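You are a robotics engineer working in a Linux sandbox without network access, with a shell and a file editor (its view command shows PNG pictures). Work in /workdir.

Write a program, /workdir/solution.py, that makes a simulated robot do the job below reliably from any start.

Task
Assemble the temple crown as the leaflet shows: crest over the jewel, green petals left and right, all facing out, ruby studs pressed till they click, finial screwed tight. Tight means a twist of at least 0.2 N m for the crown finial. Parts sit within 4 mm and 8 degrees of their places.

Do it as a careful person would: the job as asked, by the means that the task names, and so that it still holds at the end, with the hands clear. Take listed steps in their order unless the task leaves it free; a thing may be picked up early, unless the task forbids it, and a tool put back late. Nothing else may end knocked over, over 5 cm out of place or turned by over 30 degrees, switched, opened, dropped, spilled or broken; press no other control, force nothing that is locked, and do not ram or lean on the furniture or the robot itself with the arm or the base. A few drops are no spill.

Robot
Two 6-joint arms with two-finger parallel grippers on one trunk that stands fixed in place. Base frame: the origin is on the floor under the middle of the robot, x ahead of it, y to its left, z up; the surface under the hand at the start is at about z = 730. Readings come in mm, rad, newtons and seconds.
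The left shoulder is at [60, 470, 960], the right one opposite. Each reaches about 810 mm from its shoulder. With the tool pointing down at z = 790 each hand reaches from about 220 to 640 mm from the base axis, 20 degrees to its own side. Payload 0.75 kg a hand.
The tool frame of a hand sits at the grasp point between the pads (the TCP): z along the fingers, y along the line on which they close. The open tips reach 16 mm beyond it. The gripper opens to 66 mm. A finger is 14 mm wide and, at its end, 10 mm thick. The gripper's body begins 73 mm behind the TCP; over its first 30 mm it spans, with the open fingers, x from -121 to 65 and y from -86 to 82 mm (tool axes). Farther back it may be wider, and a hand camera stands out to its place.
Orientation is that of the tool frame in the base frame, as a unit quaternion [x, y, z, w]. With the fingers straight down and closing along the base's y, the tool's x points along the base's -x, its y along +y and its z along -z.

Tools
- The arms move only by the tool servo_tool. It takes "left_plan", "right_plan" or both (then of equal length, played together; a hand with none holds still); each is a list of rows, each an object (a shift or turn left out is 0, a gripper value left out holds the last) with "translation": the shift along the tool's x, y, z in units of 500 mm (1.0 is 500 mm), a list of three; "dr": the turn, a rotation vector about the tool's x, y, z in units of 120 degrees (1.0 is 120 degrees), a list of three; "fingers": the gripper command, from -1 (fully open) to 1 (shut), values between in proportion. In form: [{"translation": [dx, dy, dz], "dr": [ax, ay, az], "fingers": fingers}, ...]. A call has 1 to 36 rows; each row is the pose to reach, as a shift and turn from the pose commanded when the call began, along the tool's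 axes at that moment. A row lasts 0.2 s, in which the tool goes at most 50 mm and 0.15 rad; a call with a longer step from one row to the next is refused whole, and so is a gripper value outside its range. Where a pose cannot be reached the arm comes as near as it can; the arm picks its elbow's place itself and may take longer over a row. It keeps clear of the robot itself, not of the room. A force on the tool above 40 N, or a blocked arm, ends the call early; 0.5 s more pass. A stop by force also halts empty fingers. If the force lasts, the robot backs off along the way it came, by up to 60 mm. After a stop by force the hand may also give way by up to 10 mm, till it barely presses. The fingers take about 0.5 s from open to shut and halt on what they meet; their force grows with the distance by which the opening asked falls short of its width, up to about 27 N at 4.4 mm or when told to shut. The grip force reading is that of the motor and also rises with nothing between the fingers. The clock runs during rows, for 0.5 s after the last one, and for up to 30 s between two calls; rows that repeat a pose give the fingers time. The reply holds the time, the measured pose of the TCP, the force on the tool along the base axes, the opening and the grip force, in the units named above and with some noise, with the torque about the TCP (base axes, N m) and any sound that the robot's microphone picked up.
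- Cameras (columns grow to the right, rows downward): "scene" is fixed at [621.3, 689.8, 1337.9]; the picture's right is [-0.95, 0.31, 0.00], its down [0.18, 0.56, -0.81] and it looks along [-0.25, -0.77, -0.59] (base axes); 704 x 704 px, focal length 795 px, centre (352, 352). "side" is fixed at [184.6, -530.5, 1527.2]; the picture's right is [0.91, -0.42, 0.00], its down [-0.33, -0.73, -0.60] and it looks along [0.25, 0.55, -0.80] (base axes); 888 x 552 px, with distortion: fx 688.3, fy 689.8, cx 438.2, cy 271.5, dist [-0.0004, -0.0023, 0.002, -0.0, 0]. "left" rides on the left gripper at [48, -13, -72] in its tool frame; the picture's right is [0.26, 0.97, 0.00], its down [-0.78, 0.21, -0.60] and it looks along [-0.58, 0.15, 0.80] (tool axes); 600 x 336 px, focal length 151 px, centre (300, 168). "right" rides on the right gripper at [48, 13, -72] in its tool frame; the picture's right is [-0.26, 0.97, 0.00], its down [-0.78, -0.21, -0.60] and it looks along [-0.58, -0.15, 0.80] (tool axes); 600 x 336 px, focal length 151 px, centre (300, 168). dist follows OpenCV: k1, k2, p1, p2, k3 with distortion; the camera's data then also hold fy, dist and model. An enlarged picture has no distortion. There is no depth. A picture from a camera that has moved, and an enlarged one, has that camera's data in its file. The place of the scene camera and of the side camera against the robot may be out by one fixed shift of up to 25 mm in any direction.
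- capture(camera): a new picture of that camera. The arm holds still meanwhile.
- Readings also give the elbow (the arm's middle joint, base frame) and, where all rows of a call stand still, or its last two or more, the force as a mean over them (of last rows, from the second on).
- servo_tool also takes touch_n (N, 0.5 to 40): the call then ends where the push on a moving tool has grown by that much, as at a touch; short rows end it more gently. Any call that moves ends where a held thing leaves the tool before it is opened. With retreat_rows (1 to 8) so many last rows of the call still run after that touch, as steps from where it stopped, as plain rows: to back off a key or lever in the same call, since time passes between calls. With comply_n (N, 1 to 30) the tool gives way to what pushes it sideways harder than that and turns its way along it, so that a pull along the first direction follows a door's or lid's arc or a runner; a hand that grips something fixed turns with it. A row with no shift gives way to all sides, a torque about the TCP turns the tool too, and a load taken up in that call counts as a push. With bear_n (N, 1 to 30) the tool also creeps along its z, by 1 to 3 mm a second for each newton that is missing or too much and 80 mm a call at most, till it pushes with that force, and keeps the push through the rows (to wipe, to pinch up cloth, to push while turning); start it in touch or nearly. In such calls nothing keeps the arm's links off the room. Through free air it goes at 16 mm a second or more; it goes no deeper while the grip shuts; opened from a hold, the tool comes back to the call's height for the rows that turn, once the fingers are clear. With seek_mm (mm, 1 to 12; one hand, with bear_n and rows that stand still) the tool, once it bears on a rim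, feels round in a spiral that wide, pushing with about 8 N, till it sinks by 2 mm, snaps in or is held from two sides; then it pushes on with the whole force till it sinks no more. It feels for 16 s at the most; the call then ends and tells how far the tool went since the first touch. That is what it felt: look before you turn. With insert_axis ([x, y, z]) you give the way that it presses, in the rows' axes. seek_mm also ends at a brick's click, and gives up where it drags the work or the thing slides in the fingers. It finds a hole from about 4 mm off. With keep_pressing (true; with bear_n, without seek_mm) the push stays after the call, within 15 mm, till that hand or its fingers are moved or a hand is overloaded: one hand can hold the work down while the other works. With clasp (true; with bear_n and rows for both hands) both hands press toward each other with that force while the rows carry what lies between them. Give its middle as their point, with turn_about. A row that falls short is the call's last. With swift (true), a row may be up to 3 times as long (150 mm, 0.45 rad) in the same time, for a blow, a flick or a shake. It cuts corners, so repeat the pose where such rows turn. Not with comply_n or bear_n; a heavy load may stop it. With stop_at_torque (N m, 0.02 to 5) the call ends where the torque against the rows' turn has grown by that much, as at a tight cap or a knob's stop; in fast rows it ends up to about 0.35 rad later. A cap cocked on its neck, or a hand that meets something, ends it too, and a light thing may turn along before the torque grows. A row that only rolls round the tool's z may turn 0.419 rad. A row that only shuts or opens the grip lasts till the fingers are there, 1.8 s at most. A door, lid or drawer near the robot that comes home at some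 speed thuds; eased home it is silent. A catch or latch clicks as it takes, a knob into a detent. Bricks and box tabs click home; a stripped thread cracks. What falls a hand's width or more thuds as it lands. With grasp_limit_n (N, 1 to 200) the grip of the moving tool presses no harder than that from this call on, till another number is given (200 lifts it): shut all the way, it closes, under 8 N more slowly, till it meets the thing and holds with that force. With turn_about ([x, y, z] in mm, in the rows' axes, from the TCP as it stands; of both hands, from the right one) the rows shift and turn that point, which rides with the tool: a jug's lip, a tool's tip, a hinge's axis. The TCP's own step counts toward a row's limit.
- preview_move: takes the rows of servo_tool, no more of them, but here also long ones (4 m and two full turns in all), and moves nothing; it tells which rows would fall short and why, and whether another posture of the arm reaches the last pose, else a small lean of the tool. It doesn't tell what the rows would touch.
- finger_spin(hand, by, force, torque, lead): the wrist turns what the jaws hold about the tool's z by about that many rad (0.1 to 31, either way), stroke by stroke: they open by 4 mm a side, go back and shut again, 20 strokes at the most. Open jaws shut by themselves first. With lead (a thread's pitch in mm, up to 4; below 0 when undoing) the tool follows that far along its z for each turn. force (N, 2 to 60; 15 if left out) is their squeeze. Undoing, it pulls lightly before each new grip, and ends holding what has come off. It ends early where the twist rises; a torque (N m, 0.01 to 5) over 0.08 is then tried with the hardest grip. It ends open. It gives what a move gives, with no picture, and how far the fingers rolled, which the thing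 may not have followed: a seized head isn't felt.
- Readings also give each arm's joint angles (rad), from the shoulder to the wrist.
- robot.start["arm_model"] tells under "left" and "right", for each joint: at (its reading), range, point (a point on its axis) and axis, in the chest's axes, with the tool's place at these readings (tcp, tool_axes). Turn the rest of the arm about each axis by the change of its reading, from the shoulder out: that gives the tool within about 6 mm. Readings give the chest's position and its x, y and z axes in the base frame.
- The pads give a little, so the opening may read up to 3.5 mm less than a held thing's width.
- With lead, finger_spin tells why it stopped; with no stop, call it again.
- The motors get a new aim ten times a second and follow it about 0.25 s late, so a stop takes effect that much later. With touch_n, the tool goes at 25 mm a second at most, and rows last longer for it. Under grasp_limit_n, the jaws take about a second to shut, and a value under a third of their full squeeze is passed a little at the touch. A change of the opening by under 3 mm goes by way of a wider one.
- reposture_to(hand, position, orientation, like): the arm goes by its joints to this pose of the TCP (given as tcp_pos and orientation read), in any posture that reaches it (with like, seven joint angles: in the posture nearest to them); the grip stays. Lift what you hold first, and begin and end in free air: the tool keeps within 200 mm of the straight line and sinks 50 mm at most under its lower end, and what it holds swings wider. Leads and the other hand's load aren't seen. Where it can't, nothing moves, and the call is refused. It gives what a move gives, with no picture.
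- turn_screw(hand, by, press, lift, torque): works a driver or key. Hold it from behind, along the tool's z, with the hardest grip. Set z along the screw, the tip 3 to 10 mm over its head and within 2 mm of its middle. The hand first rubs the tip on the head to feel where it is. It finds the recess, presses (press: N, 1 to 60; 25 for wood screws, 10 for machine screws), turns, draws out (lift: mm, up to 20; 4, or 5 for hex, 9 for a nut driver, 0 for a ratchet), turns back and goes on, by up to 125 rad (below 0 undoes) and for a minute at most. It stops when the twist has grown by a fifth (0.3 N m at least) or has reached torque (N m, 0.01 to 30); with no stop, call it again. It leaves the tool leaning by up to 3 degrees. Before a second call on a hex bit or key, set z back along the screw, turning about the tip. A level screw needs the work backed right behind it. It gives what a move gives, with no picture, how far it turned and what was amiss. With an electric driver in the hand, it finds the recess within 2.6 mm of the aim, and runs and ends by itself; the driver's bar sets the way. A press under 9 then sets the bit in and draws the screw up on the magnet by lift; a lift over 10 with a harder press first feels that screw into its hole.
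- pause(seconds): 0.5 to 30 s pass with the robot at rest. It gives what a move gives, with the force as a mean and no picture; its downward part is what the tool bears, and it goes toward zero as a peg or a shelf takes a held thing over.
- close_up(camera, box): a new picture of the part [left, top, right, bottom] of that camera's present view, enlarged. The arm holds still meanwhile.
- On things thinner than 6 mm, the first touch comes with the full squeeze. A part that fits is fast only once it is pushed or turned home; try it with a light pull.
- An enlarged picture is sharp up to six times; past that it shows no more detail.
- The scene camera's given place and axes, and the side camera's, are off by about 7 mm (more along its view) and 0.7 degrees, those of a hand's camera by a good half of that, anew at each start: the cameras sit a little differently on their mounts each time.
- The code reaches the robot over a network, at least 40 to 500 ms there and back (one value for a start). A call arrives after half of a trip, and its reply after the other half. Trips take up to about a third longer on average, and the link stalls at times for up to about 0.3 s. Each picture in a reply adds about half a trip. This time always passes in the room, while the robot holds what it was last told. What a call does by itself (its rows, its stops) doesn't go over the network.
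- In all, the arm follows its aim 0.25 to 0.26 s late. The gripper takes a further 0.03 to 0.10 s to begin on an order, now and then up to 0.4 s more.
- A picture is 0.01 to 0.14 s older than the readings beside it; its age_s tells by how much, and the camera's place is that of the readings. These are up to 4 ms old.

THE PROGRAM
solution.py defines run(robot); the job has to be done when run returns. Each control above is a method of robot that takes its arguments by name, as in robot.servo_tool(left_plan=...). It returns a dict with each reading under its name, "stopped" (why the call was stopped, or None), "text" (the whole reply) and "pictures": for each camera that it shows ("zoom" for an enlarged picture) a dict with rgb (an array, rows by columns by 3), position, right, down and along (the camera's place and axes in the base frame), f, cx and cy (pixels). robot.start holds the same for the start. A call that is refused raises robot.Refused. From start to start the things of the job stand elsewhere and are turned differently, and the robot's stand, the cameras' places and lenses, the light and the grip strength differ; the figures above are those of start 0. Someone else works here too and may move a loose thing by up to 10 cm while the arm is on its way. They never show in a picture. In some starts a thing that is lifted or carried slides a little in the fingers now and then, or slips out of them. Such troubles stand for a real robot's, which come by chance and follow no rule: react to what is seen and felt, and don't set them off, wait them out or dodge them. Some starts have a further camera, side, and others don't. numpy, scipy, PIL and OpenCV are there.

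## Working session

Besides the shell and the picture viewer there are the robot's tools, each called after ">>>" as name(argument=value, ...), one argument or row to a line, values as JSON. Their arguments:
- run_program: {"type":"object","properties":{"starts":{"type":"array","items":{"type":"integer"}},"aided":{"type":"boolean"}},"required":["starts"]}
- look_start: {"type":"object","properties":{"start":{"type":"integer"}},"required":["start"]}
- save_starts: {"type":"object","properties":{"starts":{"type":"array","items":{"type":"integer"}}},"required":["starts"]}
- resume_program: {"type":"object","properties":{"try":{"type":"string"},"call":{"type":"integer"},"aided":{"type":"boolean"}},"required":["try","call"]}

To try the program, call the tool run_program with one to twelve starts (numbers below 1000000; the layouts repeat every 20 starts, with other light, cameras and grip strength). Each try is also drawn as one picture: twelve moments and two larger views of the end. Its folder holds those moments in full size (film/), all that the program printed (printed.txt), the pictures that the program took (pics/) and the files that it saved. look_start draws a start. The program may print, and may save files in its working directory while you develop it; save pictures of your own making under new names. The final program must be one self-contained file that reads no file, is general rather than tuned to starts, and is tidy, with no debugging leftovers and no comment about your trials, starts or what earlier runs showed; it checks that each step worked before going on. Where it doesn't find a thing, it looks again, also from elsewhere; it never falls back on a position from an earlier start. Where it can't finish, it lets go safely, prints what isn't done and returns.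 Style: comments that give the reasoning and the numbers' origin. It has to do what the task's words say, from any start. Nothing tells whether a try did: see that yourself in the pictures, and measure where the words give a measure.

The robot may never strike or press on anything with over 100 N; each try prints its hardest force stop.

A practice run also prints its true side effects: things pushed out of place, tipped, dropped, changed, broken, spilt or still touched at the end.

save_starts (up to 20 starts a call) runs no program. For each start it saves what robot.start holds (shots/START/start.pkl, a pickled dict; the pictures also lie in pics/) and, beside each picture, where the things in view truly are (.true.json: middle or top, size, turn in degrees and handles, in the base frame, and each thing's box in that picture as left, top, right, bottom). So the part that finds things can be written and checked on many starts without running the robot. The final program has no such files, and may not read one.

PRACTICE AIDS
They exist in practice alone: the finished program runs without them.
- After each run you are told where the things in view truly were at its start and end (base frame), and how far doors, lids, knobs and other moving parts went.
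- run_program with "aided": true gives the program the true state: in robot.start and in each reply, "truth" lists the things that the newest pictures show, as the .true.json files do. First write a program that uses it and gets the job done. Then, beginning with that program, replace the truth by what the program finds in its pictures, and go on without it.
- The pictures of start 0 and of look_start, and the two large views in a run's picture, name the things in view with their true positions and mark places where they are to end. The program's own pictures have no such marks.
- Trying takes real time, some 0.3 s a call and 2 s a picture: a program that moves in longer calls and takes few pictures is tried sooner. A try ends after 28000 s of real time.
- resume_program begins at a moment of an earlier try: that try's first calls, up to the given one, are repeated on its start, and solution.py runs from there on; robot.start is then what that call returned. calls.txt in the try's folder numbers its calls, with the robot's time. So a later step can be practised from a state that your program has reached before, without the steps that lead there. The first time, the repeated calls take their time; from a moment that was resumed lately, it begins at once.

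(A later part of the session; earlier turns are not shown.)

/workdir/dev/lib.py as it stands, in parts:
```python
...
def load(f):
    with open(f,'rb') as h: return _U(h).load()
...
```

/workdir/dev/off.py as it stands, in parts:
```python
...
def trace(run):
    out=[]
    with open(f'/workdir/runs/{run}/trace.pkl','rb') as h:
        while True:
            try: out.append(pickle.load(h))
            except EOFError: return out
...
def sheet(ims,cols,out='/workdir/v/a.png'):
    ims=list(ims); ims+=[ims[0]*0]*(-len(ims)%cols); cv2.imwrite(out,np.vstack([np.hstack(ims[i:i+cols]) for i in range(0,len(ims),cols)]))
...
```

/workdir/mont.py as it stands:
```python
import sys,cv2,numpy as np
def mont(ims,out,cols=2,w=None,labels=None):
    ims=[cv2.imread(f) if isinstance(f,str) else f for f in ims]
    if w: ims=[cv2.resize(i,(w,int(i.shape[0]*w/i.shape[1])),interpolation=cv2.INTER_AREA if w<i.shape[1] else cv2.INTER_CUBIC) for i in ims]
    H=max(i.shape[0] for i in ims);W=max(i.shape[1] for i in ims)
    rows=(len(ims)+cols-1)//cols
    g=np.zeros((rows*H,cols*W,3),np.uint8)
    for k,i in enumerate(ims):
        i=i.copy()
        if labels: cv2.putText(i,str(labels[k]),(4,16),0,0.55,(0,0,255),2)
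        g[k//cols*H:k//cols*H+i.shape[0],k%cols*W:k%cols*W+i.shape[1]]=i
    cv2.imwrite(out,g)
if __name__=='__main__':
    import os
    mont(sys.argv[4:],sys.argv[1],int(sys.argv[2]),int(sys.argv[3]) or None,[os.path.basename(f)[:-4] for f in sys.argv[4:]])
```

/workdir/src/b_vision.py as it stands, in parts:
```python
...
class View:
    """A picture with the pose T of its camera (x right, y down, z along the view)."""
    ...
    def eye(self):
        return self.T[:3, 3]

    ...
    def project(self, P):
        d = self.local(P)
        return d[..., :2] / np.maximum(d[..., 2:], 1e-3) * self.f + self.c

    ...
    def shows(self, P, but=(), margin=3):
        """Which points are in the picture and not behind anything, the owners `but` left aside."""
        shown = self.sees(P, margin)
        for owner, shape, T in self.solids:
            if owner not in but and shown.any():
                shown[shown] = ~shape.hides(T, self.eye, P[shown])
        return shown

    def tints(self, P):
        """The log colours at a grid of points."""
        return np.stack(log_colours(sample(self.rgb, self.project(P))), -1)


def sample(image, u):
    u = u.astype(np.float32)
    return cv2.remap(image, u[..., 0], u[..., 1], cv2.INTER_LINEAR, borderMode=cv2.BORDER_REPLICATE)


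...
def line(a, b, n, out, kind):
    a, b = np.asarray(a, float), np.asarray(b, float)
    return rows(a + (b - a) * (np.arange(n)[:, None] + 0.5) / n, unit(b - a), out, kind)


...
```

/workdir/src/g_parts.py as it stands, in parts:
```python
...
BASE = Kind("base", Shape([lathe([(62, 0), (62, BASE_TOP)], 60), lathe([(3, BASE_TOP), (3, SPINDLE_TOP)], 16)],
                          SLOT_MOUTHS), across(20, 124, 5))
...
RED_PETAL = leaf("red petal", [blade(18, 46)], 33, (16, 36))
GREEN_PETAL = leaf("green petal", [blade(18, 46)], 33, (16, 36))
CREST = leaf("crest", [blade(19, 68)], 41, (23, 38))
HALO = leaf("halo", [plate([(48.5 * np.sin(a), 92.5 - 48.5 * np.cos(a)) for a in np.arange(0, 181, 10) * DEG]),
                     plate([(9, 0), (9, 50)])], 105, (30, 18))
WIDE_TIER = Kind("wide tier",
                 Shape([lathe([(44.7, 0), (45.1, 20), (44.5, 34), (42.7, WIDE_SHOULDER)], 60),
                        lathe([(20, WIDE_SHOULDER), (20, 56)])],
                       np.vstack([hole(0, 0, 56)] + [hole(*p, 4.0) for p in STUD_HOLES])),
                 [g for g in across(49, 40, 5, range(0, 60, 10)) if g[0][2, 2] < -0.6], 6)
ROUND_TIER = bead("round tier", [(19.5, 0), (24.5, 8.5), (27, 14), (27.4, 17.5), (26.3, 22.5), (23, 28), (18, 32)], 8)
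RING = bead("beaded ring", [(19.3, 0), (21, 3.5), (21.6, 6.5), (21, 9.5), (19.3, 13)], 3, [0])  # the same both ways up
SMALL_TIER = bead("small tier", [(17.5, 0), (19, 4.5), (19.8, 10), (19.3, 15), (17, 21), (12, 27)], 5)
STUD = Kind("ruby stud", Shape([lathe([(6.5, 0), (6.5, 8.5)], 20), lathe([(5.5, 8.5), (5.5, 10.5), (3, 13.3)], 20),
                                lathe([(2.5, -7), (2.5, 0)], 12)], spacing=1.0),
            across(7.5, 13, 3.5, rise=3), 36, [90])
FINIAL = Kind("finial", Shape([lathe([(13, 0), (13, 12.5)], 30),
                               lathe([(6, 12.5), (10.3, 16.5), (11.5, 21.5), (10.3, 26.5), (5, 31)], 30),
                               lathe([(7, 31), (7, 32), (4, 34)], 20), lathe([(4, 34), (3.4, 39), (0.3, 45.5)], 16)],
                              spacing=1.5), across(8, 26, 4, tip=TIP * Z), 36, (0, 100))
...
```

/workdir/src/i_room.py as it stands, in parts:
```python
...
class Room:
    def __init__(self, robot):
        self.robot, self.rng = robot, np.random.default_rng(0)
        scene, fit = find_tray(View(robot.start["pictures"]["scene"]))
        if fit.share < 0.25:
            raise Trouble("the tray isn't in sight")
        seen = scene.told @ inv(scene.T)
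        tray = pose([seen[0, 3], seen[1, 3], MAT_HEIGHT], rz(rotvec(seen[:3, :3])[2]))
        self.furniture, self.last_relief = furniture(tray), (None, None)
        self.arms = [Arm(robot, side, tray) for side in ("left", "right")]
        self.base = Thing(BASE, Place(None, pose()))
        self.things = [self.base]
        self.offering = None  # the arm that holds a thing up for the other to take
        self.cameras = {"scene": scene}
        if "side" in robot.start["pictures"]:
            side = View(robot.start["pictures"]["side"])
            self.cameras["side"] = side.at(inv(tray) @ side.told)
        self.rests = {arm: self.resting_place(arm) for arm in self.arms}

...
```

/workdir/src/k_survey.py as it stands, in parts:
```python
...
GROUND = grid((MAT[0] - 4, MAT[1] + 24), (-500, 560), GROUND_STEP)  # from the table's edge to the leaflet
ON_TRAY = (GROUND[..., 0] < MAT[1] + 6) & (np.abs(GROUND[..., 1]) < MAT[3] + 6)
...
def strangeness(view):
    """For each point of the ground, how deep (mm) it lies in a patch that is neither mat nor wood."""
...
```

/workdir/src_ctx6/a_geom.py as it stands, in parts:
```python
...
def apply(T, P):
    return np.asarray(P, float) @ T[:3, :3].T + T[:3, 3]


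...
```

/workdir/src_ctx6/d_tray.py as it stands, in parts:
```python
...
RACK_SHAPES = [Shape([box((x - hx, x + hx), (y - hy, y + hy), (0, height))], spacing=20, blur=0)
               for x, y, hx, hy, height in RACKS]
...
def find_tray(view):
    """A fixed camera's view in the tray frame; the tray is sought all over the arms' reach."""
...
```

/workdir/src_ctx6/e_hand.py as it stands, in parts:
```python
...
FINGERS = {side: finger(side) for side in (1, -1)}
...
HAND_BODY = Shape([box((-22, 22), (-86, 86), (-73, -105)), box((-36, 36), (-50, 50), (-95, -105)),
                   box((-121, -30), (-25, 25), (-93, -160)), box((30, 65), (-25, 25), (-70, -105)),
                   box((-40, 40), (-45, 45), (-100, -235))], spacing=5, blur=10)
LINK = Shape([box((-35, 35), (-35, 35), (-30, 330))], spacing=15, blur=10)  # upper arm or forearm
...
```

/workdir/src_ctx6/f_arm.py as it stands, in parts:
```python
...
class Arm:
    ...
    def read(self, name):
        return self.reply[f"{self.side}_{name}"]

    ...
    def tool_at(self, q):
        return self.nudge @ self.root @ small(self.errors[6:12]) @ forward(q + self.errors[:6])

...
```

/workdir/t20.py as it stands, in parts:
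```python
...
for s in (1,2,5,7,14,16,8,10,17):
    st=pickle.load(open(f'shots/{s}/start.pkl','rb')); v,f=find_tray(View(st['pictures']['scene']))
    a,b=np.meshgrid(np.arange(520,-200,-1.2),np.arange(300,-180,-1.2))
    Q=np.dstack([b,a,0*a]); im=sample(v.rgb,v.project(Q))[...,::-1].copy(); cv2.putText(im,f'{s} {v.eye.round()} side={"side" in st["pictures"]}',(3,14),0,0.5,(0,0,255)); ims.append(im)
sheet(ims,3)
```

```bash
cd /workdir; for s in 1 8 10 14 17 3; do echo "-- $s"; grep -E "calibrated|RES|cpu|TROUBLE|CRASH" runs/019_start$s/log.txt | cut -c1-130; done; grep identify runs/019_start1/log.txt | head -14 | cut -c1-150; du -sh runs; df -h . | tail -1
```

```text
-- 1
[37 82] calibrated ['scene', 'side'] 13.139930979
[214 639] TROUBLE the beaded ring is nowhere to be seen
[214 639] RES wide tier False [  5.1 125.9  28.1] tilt 0 err [ 0.1 -0.1  0.1] 0
[214 639] RES round tier False [ 70.  238.9  16.1] tilt 1 err [ 0.  -0.1  0.1] 0
[214 639] RES beaded ring True [0.  0.  6.5] tilt 0 err [-149.  -280.     0.5] 0
[214 639] RES small tier False [ 85.3 418.5  -0.9] tilt 179 err [-1.7 -0.5  1.1] 180
[214 639] RES finial True [ 0.   0.  22.8] tilt 0
[214 639] cpu 150.160575403
-- 8
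[38 80] calibrated ['scene', 'side'] 14.200540268
[207 575] TROUBLE the beaded ring is nowhere to be seen
[207 575] RES wide tier False [-53.1 172.2  28. ] tilt 0 err [-0.1  0.2 -0. ] 0
[207 575] RES round tier False [131.2 362.6  15.4] tilt 0 err [ 0.2  0.6 -0.6] 0
[207 575] RES beaded ring True [0.  0.  6.5] tilt 0 err [ -35.  -388.     7.5] 24
[207 575] RES small tier True [ 0.   0.  13.5] tilt 0 err [  -3.  -284.     0.5] 0
[207 575] RES finial True [ 0.   0.  22.8] tilt 0
[207 575] cpu 163.774722851
-- 10
[37 59] calibrated ['scene', 'side'] 11.97018584
[231 573] TROUBLE the beaded ring is nowhere to be seen
[231 573] RES wide tier False [ 34.8 391.4  24.5] tilt 15 err [-0.2  0.4  0.5] 15
[231 573] RES round tier False [-62.1 283.1  16.4] tilt 1 err [-0.1  0.1  0.4] 0
[231 573] RES beaded ring True [0.  0.  6.5] tilt 0 err [-210.  -243.     0.5] 0
[231 573] RES small tier False [ 76.  236.2  14. ] tilt 0 err [-0.   0.2  1. ] 0
[231 573] RES finial True [ 0.   0.  22.8] tilt 0
[231 573] cpu 172.565341073
-- 14
[37 74] calibrated ['scene', 'side'] 12.877755989
[191 519] TROUBLE the right arm was stopped on its way
[191 519] RES wide tier False [-11.1 260.   28.2] tilt 0 err [-0.1  0.   0.2] 0
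[191 519] RES round tier False [ 31.5 451.6   0.5] tilt 180 err [ 0.5 -0.4 -0.5] 180
[191 519] RES beaded ring True [0.  0.  6.5] tilt 0 err [-191.  -211.     0.5] 0
[191 519] RES small tier False [-93.2 355.8  13.9] tilt 0 err [-0.2 -0.2  0.9] 0
[191 519] RES finial True [ 0.   0.  22.8] tilt 0
[191 519] cpu 131.207730846
-- 17
[37 70] calibrated ['scene', 'side'] 13.284115275
[243 662] TROUBLE the small tier is nowhere to be seen
[243 662] RES wide tier False [-58.3 144.8  28.5] tilt 1 err [-0.3  0.8  0.5] 0
[243 662] RES round tier False [136.3 203.2  15.9] tilt 0 err [ 0.3  0.2 -0.1] 0
[243 662] RES beaded ring False [ 21.2 264.7   7.4] tilt 0 err [ 0.2 -1.3  1.4] 0
[243 662] RES small tier True [ 0.   0.  13.5] tilt 0 err [ -64.  -385.     7.5] 36
[243 662] RES finial True [ 0.   0.  22.8] tilt 0
[243 662] cpu 194.698270378
-- 3
[37 69] calibrated ['scene', 'side'] 14.215379749
[270 661] TROUBLE the beaded ring is nowhere to be seen
[270 661] RES wide tier False [-28.2 168.   28.3] tilt 0 err [-0.2 -0.   0.3] 0
[270 661] RES round tier False [124.5 355.8  15.9] tilt 0 err [-0.5  0.8 -0.1] 0
[270 661] RES beaded ring True [0.  0.  6.5] tilt 0 err [-207.   -91.     0.5] 0
[270 661] RES small tier True [ 0.   0.  13.5] tilt 0 err [-220.   108.     0.5] 0
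[270 661] RES finial True [ 0.   0.  22.8] tilt 0
[270 661] cpu 250.058815827
[46 105] identify [ -0.5 110.    0. ] 4 wide^:1337/0.67 roundv:199/0.25 finial^:244/0.23 round^:195/0.23
[52 126] identify [ 69.5 237.5   0. ] 4 round^:505/0.61 roundv:421/0.55 smallv:220/0.35 beaded^:208/0.32
[58 145] identify [ 89.5 435.  -15. ] 4 smallv:276/0.52 beaded^:127/0.25 small^:112/0.23 finial^:171/0.20
[68 180] identify [  52. -500.  -15.] 3 finialv:40/0.07 finial^:44/0.07 smallv:24/0.05 small^:20/0.04
[74 203] identify [  79.5 -500.   -15. ] 3 finialv:62/0.10 smallv:22/0.04 beaded^:17/0.03 finial^:28/0.03
[79 223] identify [ 107. -500.  -15.] 3 finialv:36/0.07 beaded^:9/0.02 small^:7/0.02 smallv:0/0.00
[84 241] identify [ 132.  -497.5  -15. ] 3 finialv:59/0.10 small^:26/0.06 beaded^:24/0.05 smallv:20/0.05
[89 259] identify [ 157. -490.  -15.] 3 finialv:46/0.09 smallv:28/0.06 small^:18/0.05 beaded^:18/0.04
[95 280] identify [  32.  -482.5  -15. ] 3 finialv:57/0.10 small^:32/0.07 smallv:33/0.07 beaded^:24/0.05
[100 295] identify [  64.5 -477.5  -15. ] 3 beaded^:35/0.07 smallv:33/0.07 finialv:40/0.06 finial^:33/0.04
[105 312] identify [  92.  -477.5  -15. ] 3 small^:25/0.06 beaded^:24/0.05 smallv:19/0.04 finialv:13/0.02
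[114 342] identify [ 87. 415. -15.] 4 smallv:288/0.64 finialv:160/0.23 small^:93/0.23 beaded^:104/0.21
[124 374] identify [ 152.  -492.5  -15. ] 3 finialv:79/0.13 beaded^:35/0.08 finial^:32/0.05
[129 389] identify [ 174.5 -480.   -15. ] 3 finialv:47/0.08 beaded^:32/0.08 finial^:14/0.02
5.3G	runs
/dev/vda        252G  9.1G   73G  12% /
```

```bash
cd /workdir; grep -E "!!" runs/019_start14/log.txt | cut -c1-300 | head; cat >> dev/off.py <<'E'
SHAPES=[FINGERS[1],FINGERS[-1],HAND_BODY,LINK]+RACK_SHAPES+[k.shape for k in (BASE,RED_PETAL,GREEN_PETAL,CREST,HALO,WIDE_TIER,ROUND_TIER,RING,SMALL_TIER,STUD,FINIAL)]
def fat(v):
    v.solids=[(o,SHAPES[i],T) for o,i,T in v.solids if i is not None]; return v
E
rm -f v/a.png; cat > t22.py <<'E'
exec(open('/workdir/dev/off.py').read())
ims=[]
for s in (1,8,17):
  for f in sorted(glob.glob(f'runs/019_start{s}/ov*.pkl'))[:3]:
    v=fat(load(f)); d=strangeness(v); im=sample(v.rgb,v.project(GROUND))[...,::-1].copy()
    sh=v.shows(GROUND.reshape(-1,3)).reshape(ON_TRAY.shape); t=v.tints(GROUND); m=np.median(t[sh&ON_TRAY],0)
    if s==1 and len(ims)==0:
        for p in ((149,280),(191,104),(100,480),(70,239),(5,126)):
            i,j=int((p[0]-GROUND[0,0,0])/2.5),int((p[1]+500)/2.5); print(p,np.round(t[i,j]-m,2).tolist(),sh[i,j],d[i,j])
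    im2=im.copy(); im2[~sh]//=3; im2[d>0]=(0,255,0); im2[d>=4]=(0,0,255)
    ims.append(cv2.resize(np.vstack([im,im2]),None,fx=1.4,fy=1.4))
sheet(ims,3)
E
python3 t22.py
```

```text
[191 519]    !! servo_tool stopped in row 27 (right hand): the arm was blocked (hand on something outside); the commanded pose is now the measured one ['stopped in row 27 (right hand): the arm was blocked (hand on something outside); the commanded pose is now the measured one']
(149, 280) [-0.07999999821186066, -1.3200000524520874] True 0.0
(191, 104) [-0.03999999910593033, -1.4600000381469727] False 0.0
(100, 480) [-0.03999999910593033, -0.800000011920929] True 0.0
(70, 239) [-0.28999999165534973, -0.5600000023841858] True 26.2625
(5, 126) [-0.28999999165534973, -0.5600000023841858] True 35.8125
```

View /workdir/v/a.png

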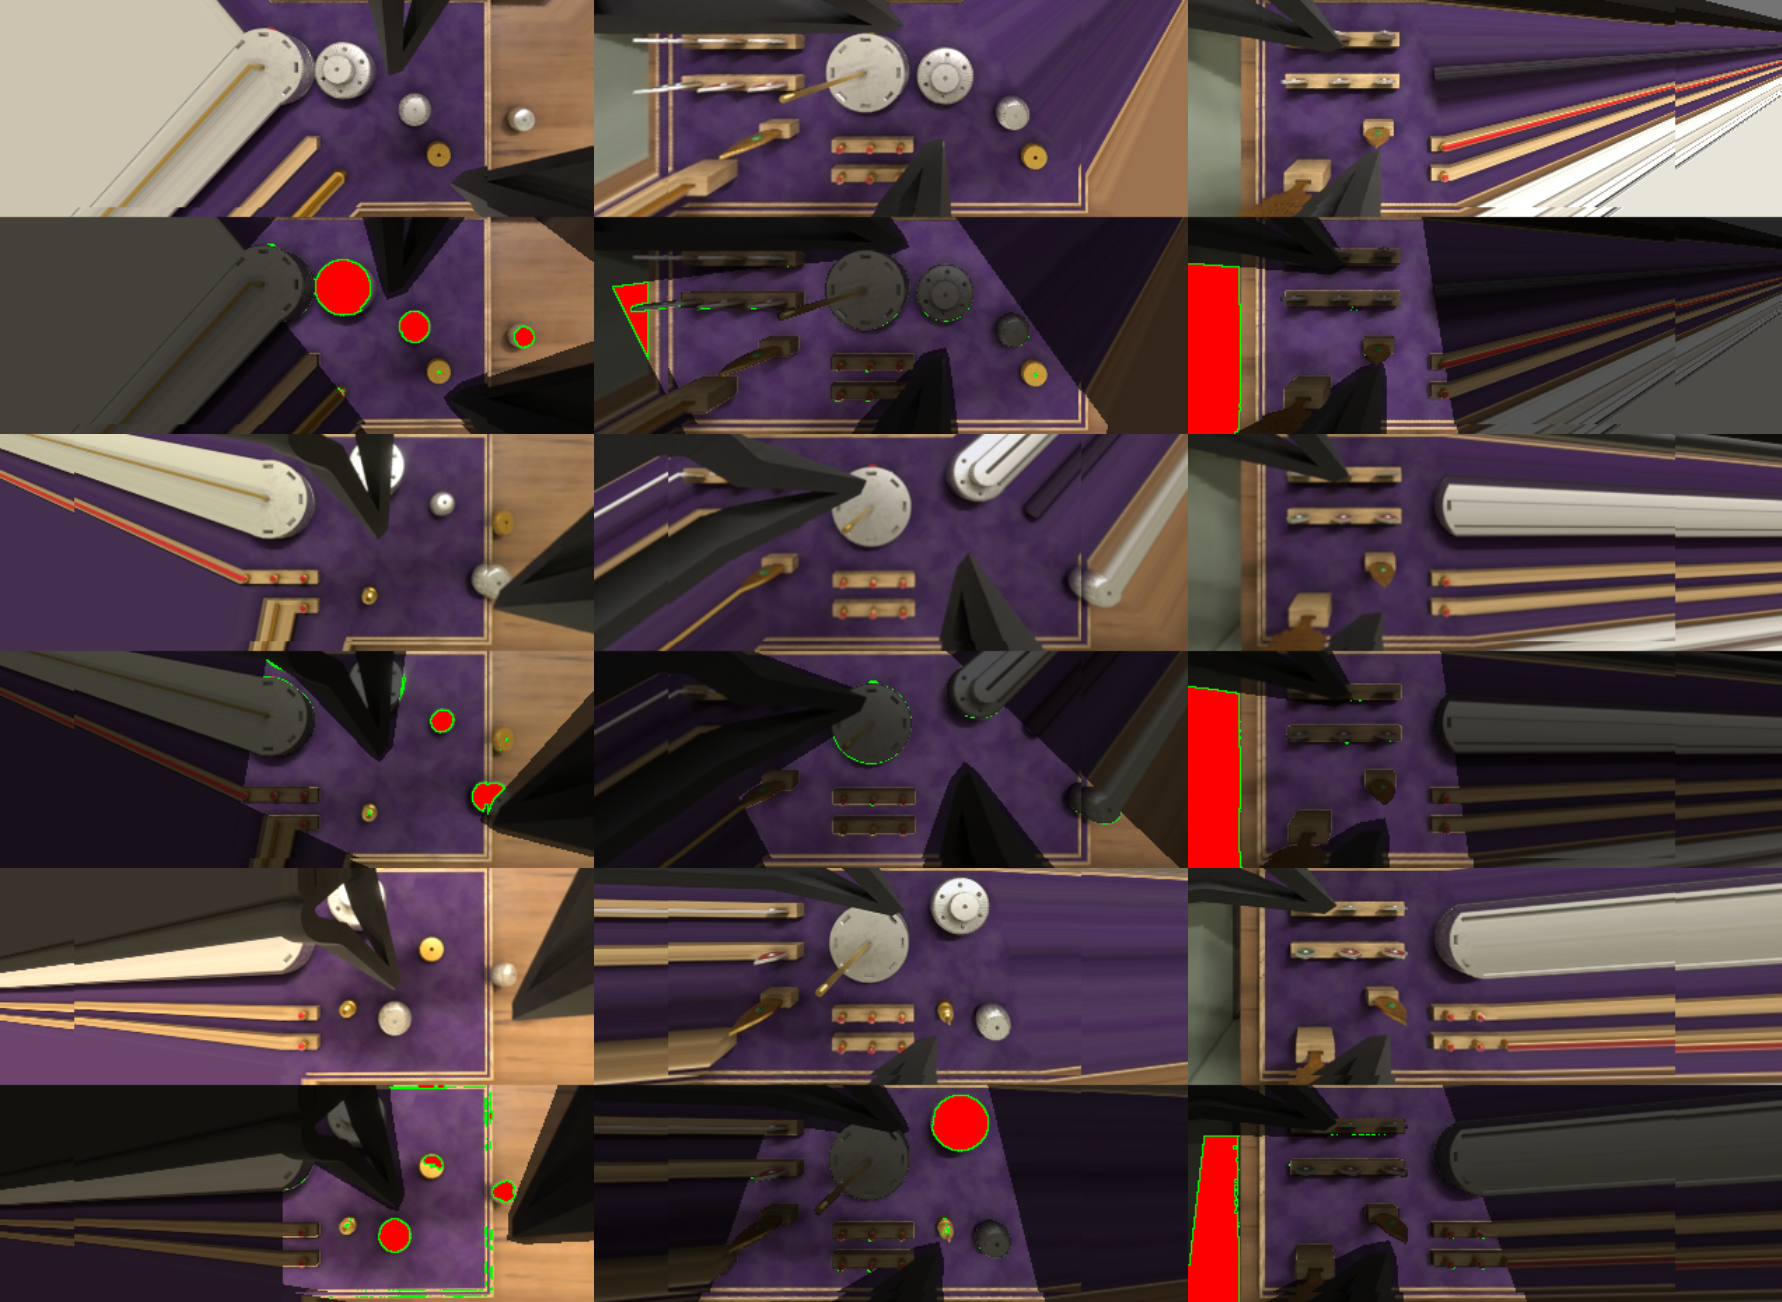

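```bash
cd /workdir; rm -f v/a.png; cat > t23.py <<'E'
exec(open('/workdir/dev/off.py').read())
J=load('runs/019_start14/ck_191.pkl'); A=J.arms[1]; np.set_printoptions(precision=2)
for t in trace('019_start14')[-3:]:
    print(t['n'],t['side'],t['ok'],t['by'],len(t['aims']),'q0',t['q0'],'q',t['q'],'goal',t['aims'][-1],'F',t['F'],'tool',A.tool_at(t['q'])[:3,3])
t=trace('019_start14')[-1]
for q in t['aims'][::3]: print(q,A.tool_at(q)[:3,3])
E
python3 t23.py; ls runs/019_start14/film | tail -4; python3 mont.py v/a.png 2 800 $(ls runs/019_start14/film/* | tail -4)
```

```text
199 right True ['follow', 'swing', 'travel'] 13 q0 [ 0.79  0.13  2.16 -0.37  0.51  0.16] q [ 0.87  0.89  0.8  -0.12  1.62  1.22] goal [ 0.88  0.88  0.78 -0.12  1.63  1.22] F [-6.1 -7.3  0.2] tool [  31.89 -102.67  125.64]
201 right True ['follow', 'swing', 'travel'] 10 q0 [ 0.87  0.89  0.79 -0.12  1.62  1.22] q [ 1.35  0.74  1.01 -0.17  1.56  0.82] goal [ 1.35  0.74  1.01 -0.17  1.56  0.82] F [0.3 0.9 2.3] tool [-186.28  -11.05  142.81]
203 right True ['follow', 'swing', 'travel'] 13 q0 [ 1.35  0.74  1.01 -0.17  1.57  0.82] q [ 1.32  0.72  1.19 -0.25  1.01  2.11] goal [ 1.31  0.68  1.18 -0.25  1.    2.11] F [ 0.9  6.  -1.3] tool [-147.48   43.39  106.2 ]
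[ 1.34  0.71  1.02 -0.17  1.54  0.88] [-182.05   -5.78  155.19]
[ 1.33  0.71  1.06 -0.19  1.4   1.2 ] [-170.76    8.5   145.39]
[ 1.33  0.7   1.1  -0.21  1.26  1.52] [-160.     22.71  137.61]
[ 1.32  0.69  1.15 -0.23  1.12  1.84] [-150.04   36.67  131.89]
[ 1.31  0.68  1.18 -0.25  1.    2.11] [-142.55   48.    128.69]
08_306s.png
09_371s.png
10_474s.png
11_544s.png
```

View /workdir/v/a.png

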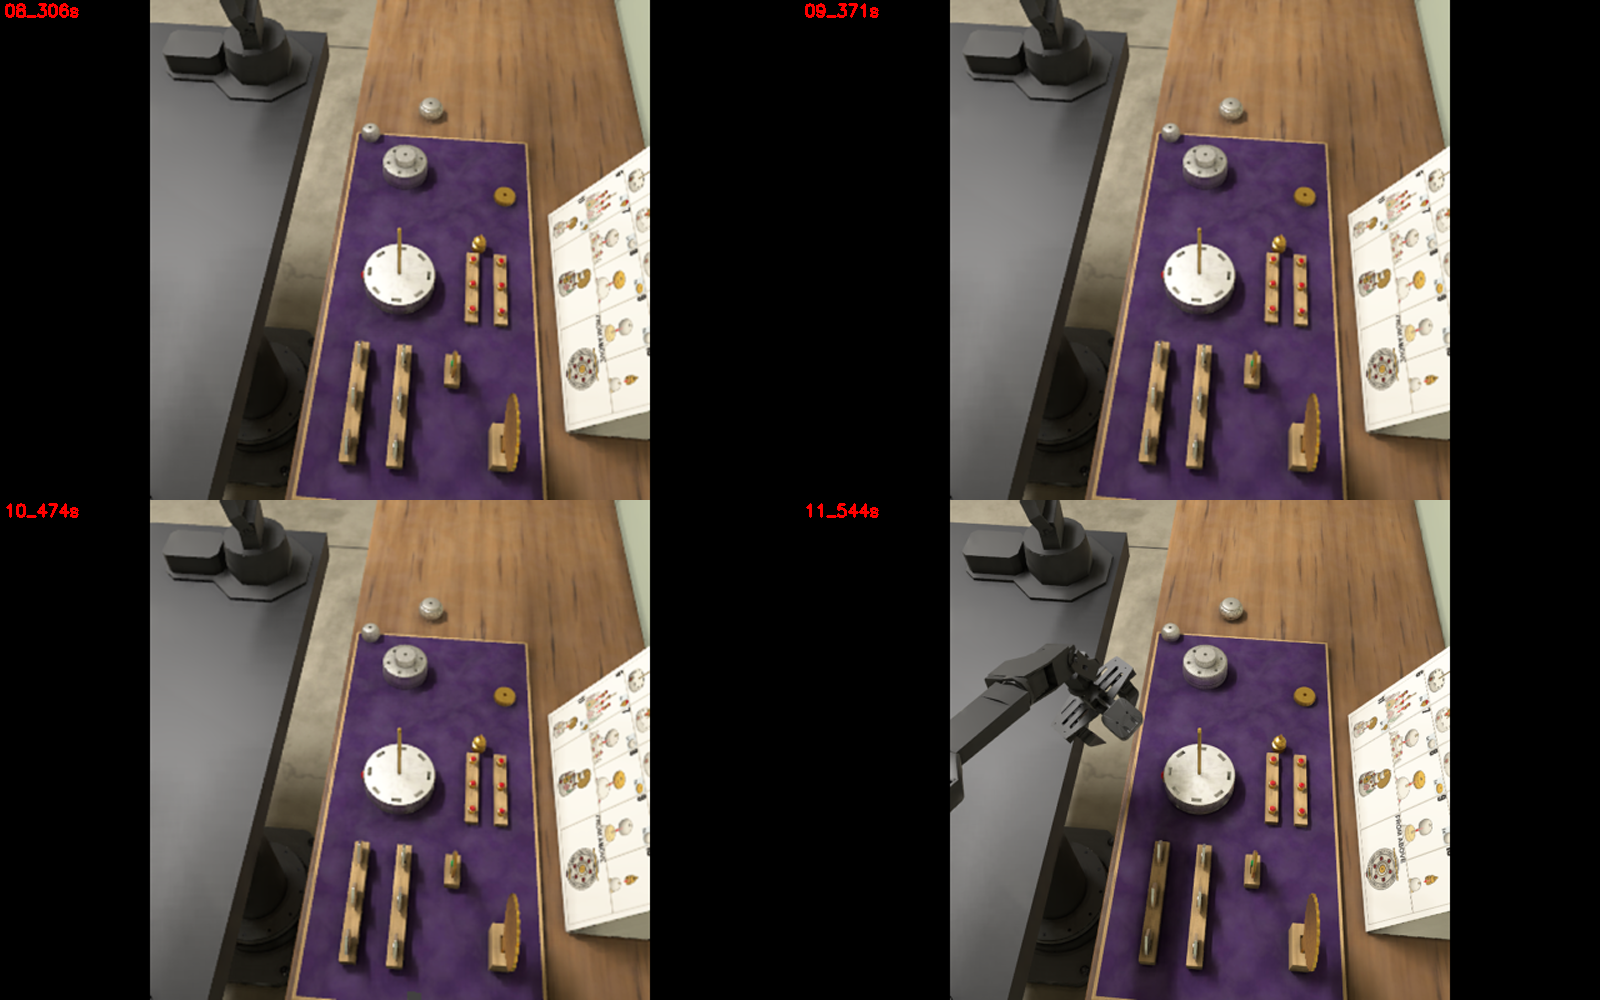

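```bash
cd /workdir; cat > t23.py <<'E'
exec(open('/workdir/dev/off.py').read())
J=load('runs/019_start14/ck_191.pkl'); A=J.arms[1]; np.set_printoptions(precision=2)
tr=trace('019_start14')
for t in tr:
  if 186<=t['n']<=203 and t['side']=='right':
    print(t['n'],t['ok'],len(t['aims']),'q0',t['q0'],'q',t['q'],'aim',t['aims'][-1],'F',t['F'],'tool',A.tool_at(t['q'])[:3,3])
t=[t for t in tr if t['n']==191][0]
for i,q in enumerate(t['aims']):
    if i%3==0: print(i,q,A.tool_at(q)[:3,3],A.tool_at(q)[:3,2])
print(A.root[:3,3])
E
python3 t23.py; sed -n '188,194p' runs/019_start14/calls.txt | cut -c1-250
```

```text
186 True 8 q0 [0.02 0.51 1.68 0.22 1.12 1.1 ] q [ 0.17  0.21  2.08 -0.03  0.84  0.67] aim [ 0.17  0.19  2.08 -0.05  0.84  0.67] F [ 4.7  0.6 -1.2] tool [  13.47 -440.96  101.36]
189 True 15 q0 [ 0.17  0.21  2.08 -0.03  0.84  0.67] q [-0.16  0.14  2.12 -0.09  1.09 -1.18] aim [-0.17  0.13  2.11 -0.11  1.1  -1.18] F [ 4.8 -0.8 -1.7] tool [ -44.14 -555.48  121.89]
191 False 41 q0 [-0.16  0.14  2.12 -0.09  1.09 -1.19] q [-0.26  0.23  2.08  0.41  0.96  0.99] aim [-0.55  0.29  2.07  0.69  0.86  2.49] F [0.7 1.7 0. ] tool [  10.27 -517.1   107.93]
193 True 17 q0 [-0.26  0.24  2.07  0.41  0.96  0.98] q [ 0.86  0.17  2.04 -0.02  0.89  0.6 ] aim [ 0.86  0.14  2.03 -0.02  0.89  0.59] F [ 0.2 -0.4 -3.8] tool [ -94.86 -228.74  122.77]
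195 True 18 q0 [ 0.86  0.17  2.04 -0.03  0.89  0.6 ] q [ 0.87 -0.04  2.38 -0.85  0.6  -0.55] aim [ 0.87 -0.06  2.38 -0.85  0.6  -0.56] F [ 3.1  3.3 -1.9] tool [ -55.97 -303.37  138.75]
197 True 12 q0 [ 0.87 -0.04  2.38 -0.85  0.6  -0.55] q [ 0.8   0.14  2.16 -0.37  0.51  0.17] aim [ 0.79  0.13  2.15 -0.37  0.5   0.17] F [-2.7 -1.8  0.1] tool [ -31.11 -244.21  120.39]
199 True 13 q0 [ 0.79  0.13  2.16 -0.37  0.51  0.16] q [ 0.87  0.89  0.8  -0.12  1.62  1.22] aim [ 0.88  0.88  0.78 -0.12  1.63  1.22] F [-6.1 -7.3  0.2] tool [  31.89 -102.67  125.64]
201 True 10 q0 [ 0.87  0.89  0.79 -0.12  1.62  1.22] q [ 1.35  0.74  1.01 -0.17  1.56  0.82] aim [ 1.35  0.74  1.01 -0.17  1.56  0.82] F [0.3 0.9 2.3] tool [-186.28  -11.05  142.81]
203 True 13 q0 [ 1.35  0.74  1.01 -0.17  1.57  0.82] q [ 1.32  0.72  1.19 -0.25  1.01  2.11] aim [ 1.31  0.68  1.18 -0.25  1.    2.11] F [ 0.9  6.  -1.3] tool [-147.48   43.39  106.2 ]
0 [-0.18  0.15  2.1  -0.1   1.09 -1.13] [ -40.48 -561.67  122.52] [-0.21 -0.03 -0.98]
3 [-0.2   0.16  2.1  -0.04  1.08 -0.85] [ -37.12 -560.16  118.74] [-0.19  0.03 -0.98]
6 [-0.23  0.17  2.09  0.02  1.06 -0.57] [ -33.13 -559.2   115.48] [-0.17  0.08 -0.98]
9 [-0.26  0.18  2.09  0.08  1.04 -0.29] [ -28.55 -558.88  112.7 ] [-0.14  0.14 -0.98]
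12 [-0.29  0.19  2.09  0.14  1.02 -0.01] [ -23.45 -559.28  110.38] [-0.11  0.18 -0.98]
15 [-0.32  0.2   2.09  0.2   1.    0.26] [ -17.9  -560.46  108.48] [-0.07  0.23 -0.97]
18 [-0.35  0.22  2.08  0.26  0.99  0.54] [ -11.99 -562.48  106.97] [-0.03  0.27 -0.96]
21 [-0.38  0.23  2.08  0.32  0.97  0.81] [  -5.8  -565.41  105.8 ] [ 0.01  0.3  -0.95]
24 [-0.41  0.24  2.08  0.38  0.95  1.08] [   0.57 -569.27  104.94] [ 0.06  0.33 -0.94]
27 [-0.43  0.25  2.08  0.44  0.93  1.36] [   7.04 -574.11  104.35] [ 0.11  0.35 -0.93]
30 [-0.46  0.26  2.07  0.5   0.92  1.63] [  13.51 -579.94  104.  ] [ 0.15  0.37 -0.92]
33 [-0.49  0.27  2.07  0.56  0.9   1.9 ] [  19.87 -586.78  103.85] [ 0.2   0.38 -0.9 ]
36 [-0.52  0.28  2.07  0.62  0.88  2.17] [  26.03 -594.63  103.86] [ 0.25  0.39 -0.88]
39 [-0.55  0.29  2.07  0.68  0.86  2.44] [  31.89 -603.47  103.99] [ 0.3   0.39 -0.87]
[-329.07 -484.59  215.  ]
188 504.4 s close_up
189 512.6 s servo_tool
190 512.8 s close_up
191 519.0 s servo_tool
192 520.0 s reposture_to
193 524.2 s servo_tool
194 524.4 s close_up
```

```bash
cd /workdir; rm -f v/a.png; ls runs/019_start14/pics | head -20 | tr '\n' ' '; cat > t24.py <<'E'
exec(open('/workdir/dev/off.py').read())
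ims=[]
for s in (14,10,5,7,16,1):
    st=pickle.load(open(f'shots/{s}/start.pkl','rb'))
    for c in ('scene','side','right'):
        if c in st['pictures']:
            im=np.asarray(st['pictures'][c]['rgb'])[...,::-1]; k=min(600/im.shape[1],300/im.shape[0]); im=cv2.resize(im,None,fx=k,fy=k,interpolation=cv2.INTER_AREA); o=np.zeros((300,600,3),np.uint8); o[:len(im),:im.shape[1]]=im
        else: o=np.zeros((300,600,3),np.uint8)
        cv2.putText(o,f'{s} {c}',(3,14),0,0.5,(0,0,255)); ims.append(o)
sheet(ims,3)
E
python3 t24.py
```

```text
000_left.json 000_left.png 000_right.json 000_right.png 000_scene.json 000_scene.png 000_side.json 000_side.png 004_zoom.json 004_zoom.png 005_zoom.json 005_zoom.png 009_zoom.json 009_zoom.png 010_zoom.json 010_zoom.png 013_zoom.json 013_zoom.png 014_zoom.json 014_zoom.png 
```

View /workdir/v/a.png

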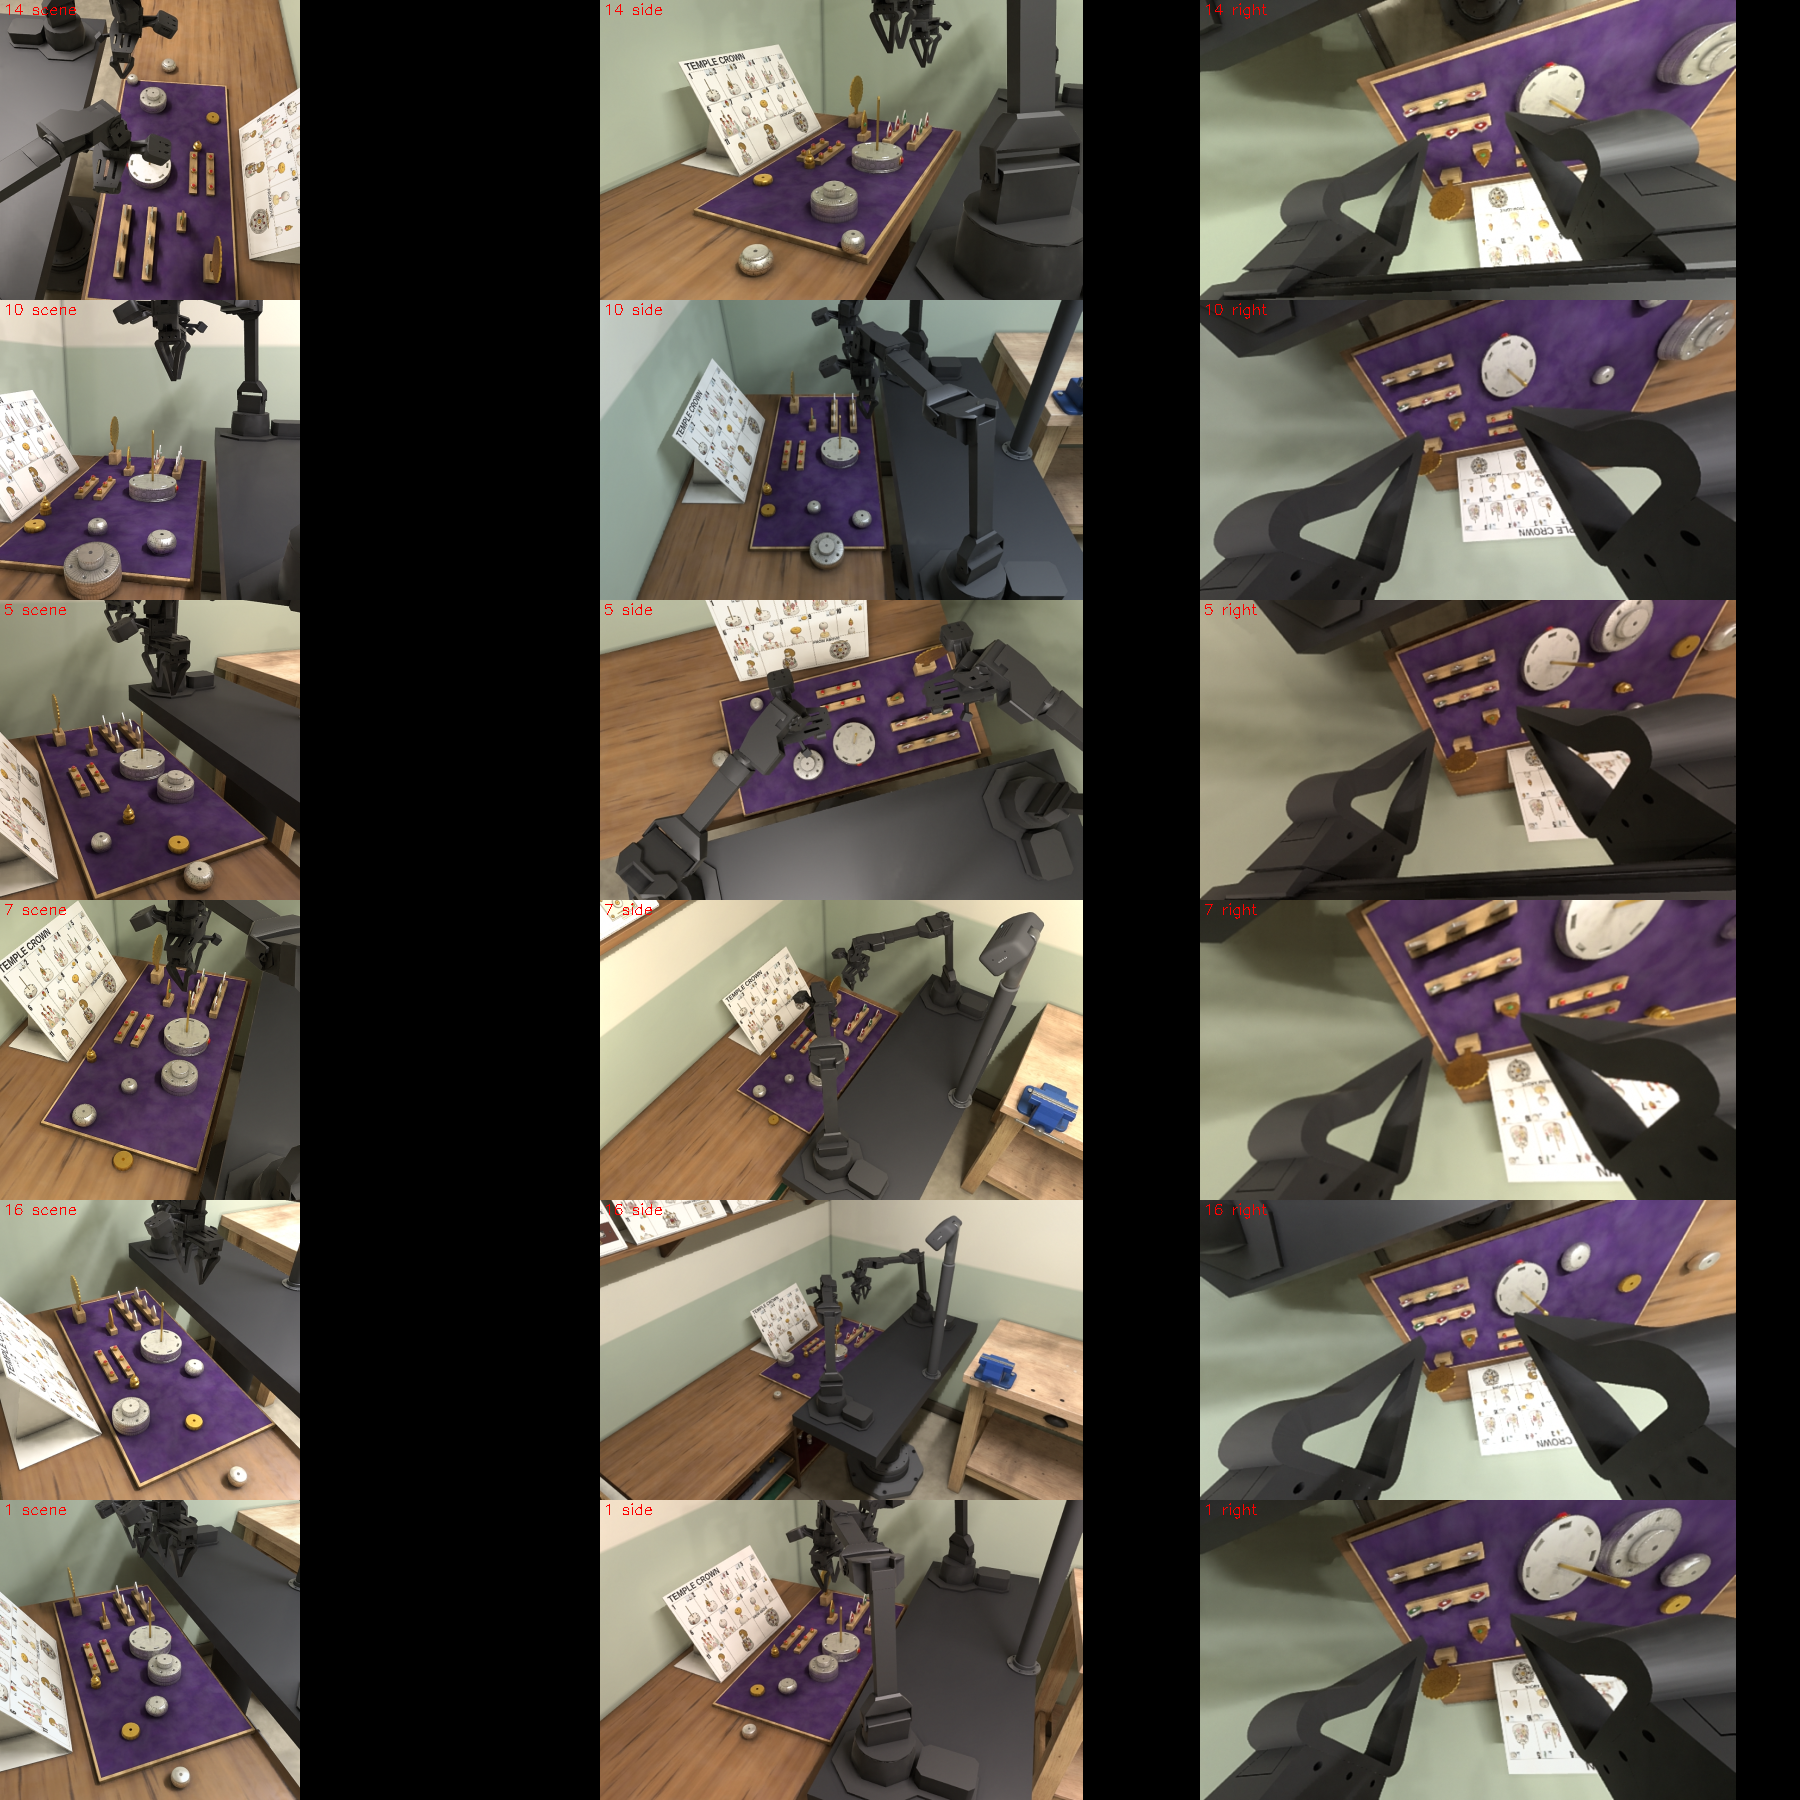

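```bash
cd /workdir; rm -f v/a.png; cat > t25.py <<'E'
exec(open('/workdir/dev/off.py').read())
J=load('runs/019_start14/ck_191.pkl'); A=J.arms[1]
t=[t for t in trace('019_start14') if t['n']==191][0]
T=A.tool_at(t['q']); Pn=apply(T,HAND_BODY.points); print('hand min y at stop',Pn[:,1].min(),HAND_BODY.points[Pn[:,1].argmin()])
for s in (1,8,10,14,17,3):
    J=load(sorted(glob.glob(f'runs/019_start{s}/ck_*.pkl'),key=len)[0])
    print(s,[(a.side,J.rests[a][:3],apply(a.tool_at(J.rests[a]),HAND_BODY.points)[:,1].min().round()) for a in J.arms])
# vertical lines: for each start draw candidate corner lines
ims=[]
for s,c in ((10,'scene'),(16,'scene'),(1,'scene'),(7,'scene'),(5,'scene'),(0,'scene')):
    st=pickle.load(open(f'shots/{s}/start.pkl','rb')); v,f=find_tray(View(st['pictures'][c]))
    # rectify on the plane x = 470 (about the back wall)
    a,b=np.meshgrid(np.arange(-300,-1000,-1.2),np.arange(500,-100,-1.2))
    im=sample(v.rgb,v.project(np.dstack([0*a+470,a,b])))[...,::-1].copy(); im=np.clip((im.astype(float)-im.mean())*2.5+128,0,255).astype(np.uint8)
    for y in range(-400,-1000,-100): cv2.line(im,(int((-300-y)/1.2),0),(int((-300-y)/1.2),30),(0,0,255)); cv2.putText(im,str(y),(int((-300-y)/1.2),42),0,0.4,(0,0,255))
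    cv2.putText(im,f'{s} {v.eye.round()}',(3,490),0,0.5,(0,0,255)); ims.append(im)
sheet(ims,3)
E
python3 t25.py
```

```text
hand min y at stop -687.9109851473836 [-121.  -25. -160.]
1 [('left', array([ 0.1, -0.5,  1.8]), np.float64(381.0)), ('right', array([-0.1, -0.5,  1.8]), np.float64(-607.0))]
8 [('left', array([ 0.1, -0.5,  1.8]), np.float64(435.0)), ('right', array([-0.1, -0.5,  1.8]), np.float64(-554.0))]
10 [('left', array([ 0.9, -0.5,  1.8]), np.float64(653.0)), ('right', array([-0.1, -0.5,  1.8]), np.float64(-506.0))]
14 [('left', array([ 0.1, -0.5,  1.8]), np.float64(386.0)), ('right', array([-0.1, -0.5,  1.8]), np.float64(-607.0))]
17 [('left', array([0.5, 0.1, 1.4]), np.float64(621.0)), ('right', array([-0.1, -0.5,  1.8]), np.float64(-556.0))]
3 [('left', array([ 0.1, -0.5,  1.8]), np.float64(386.0)), ('right', array([-0.1, -0.5,  1.8]), np.float64(-607.0))]
```

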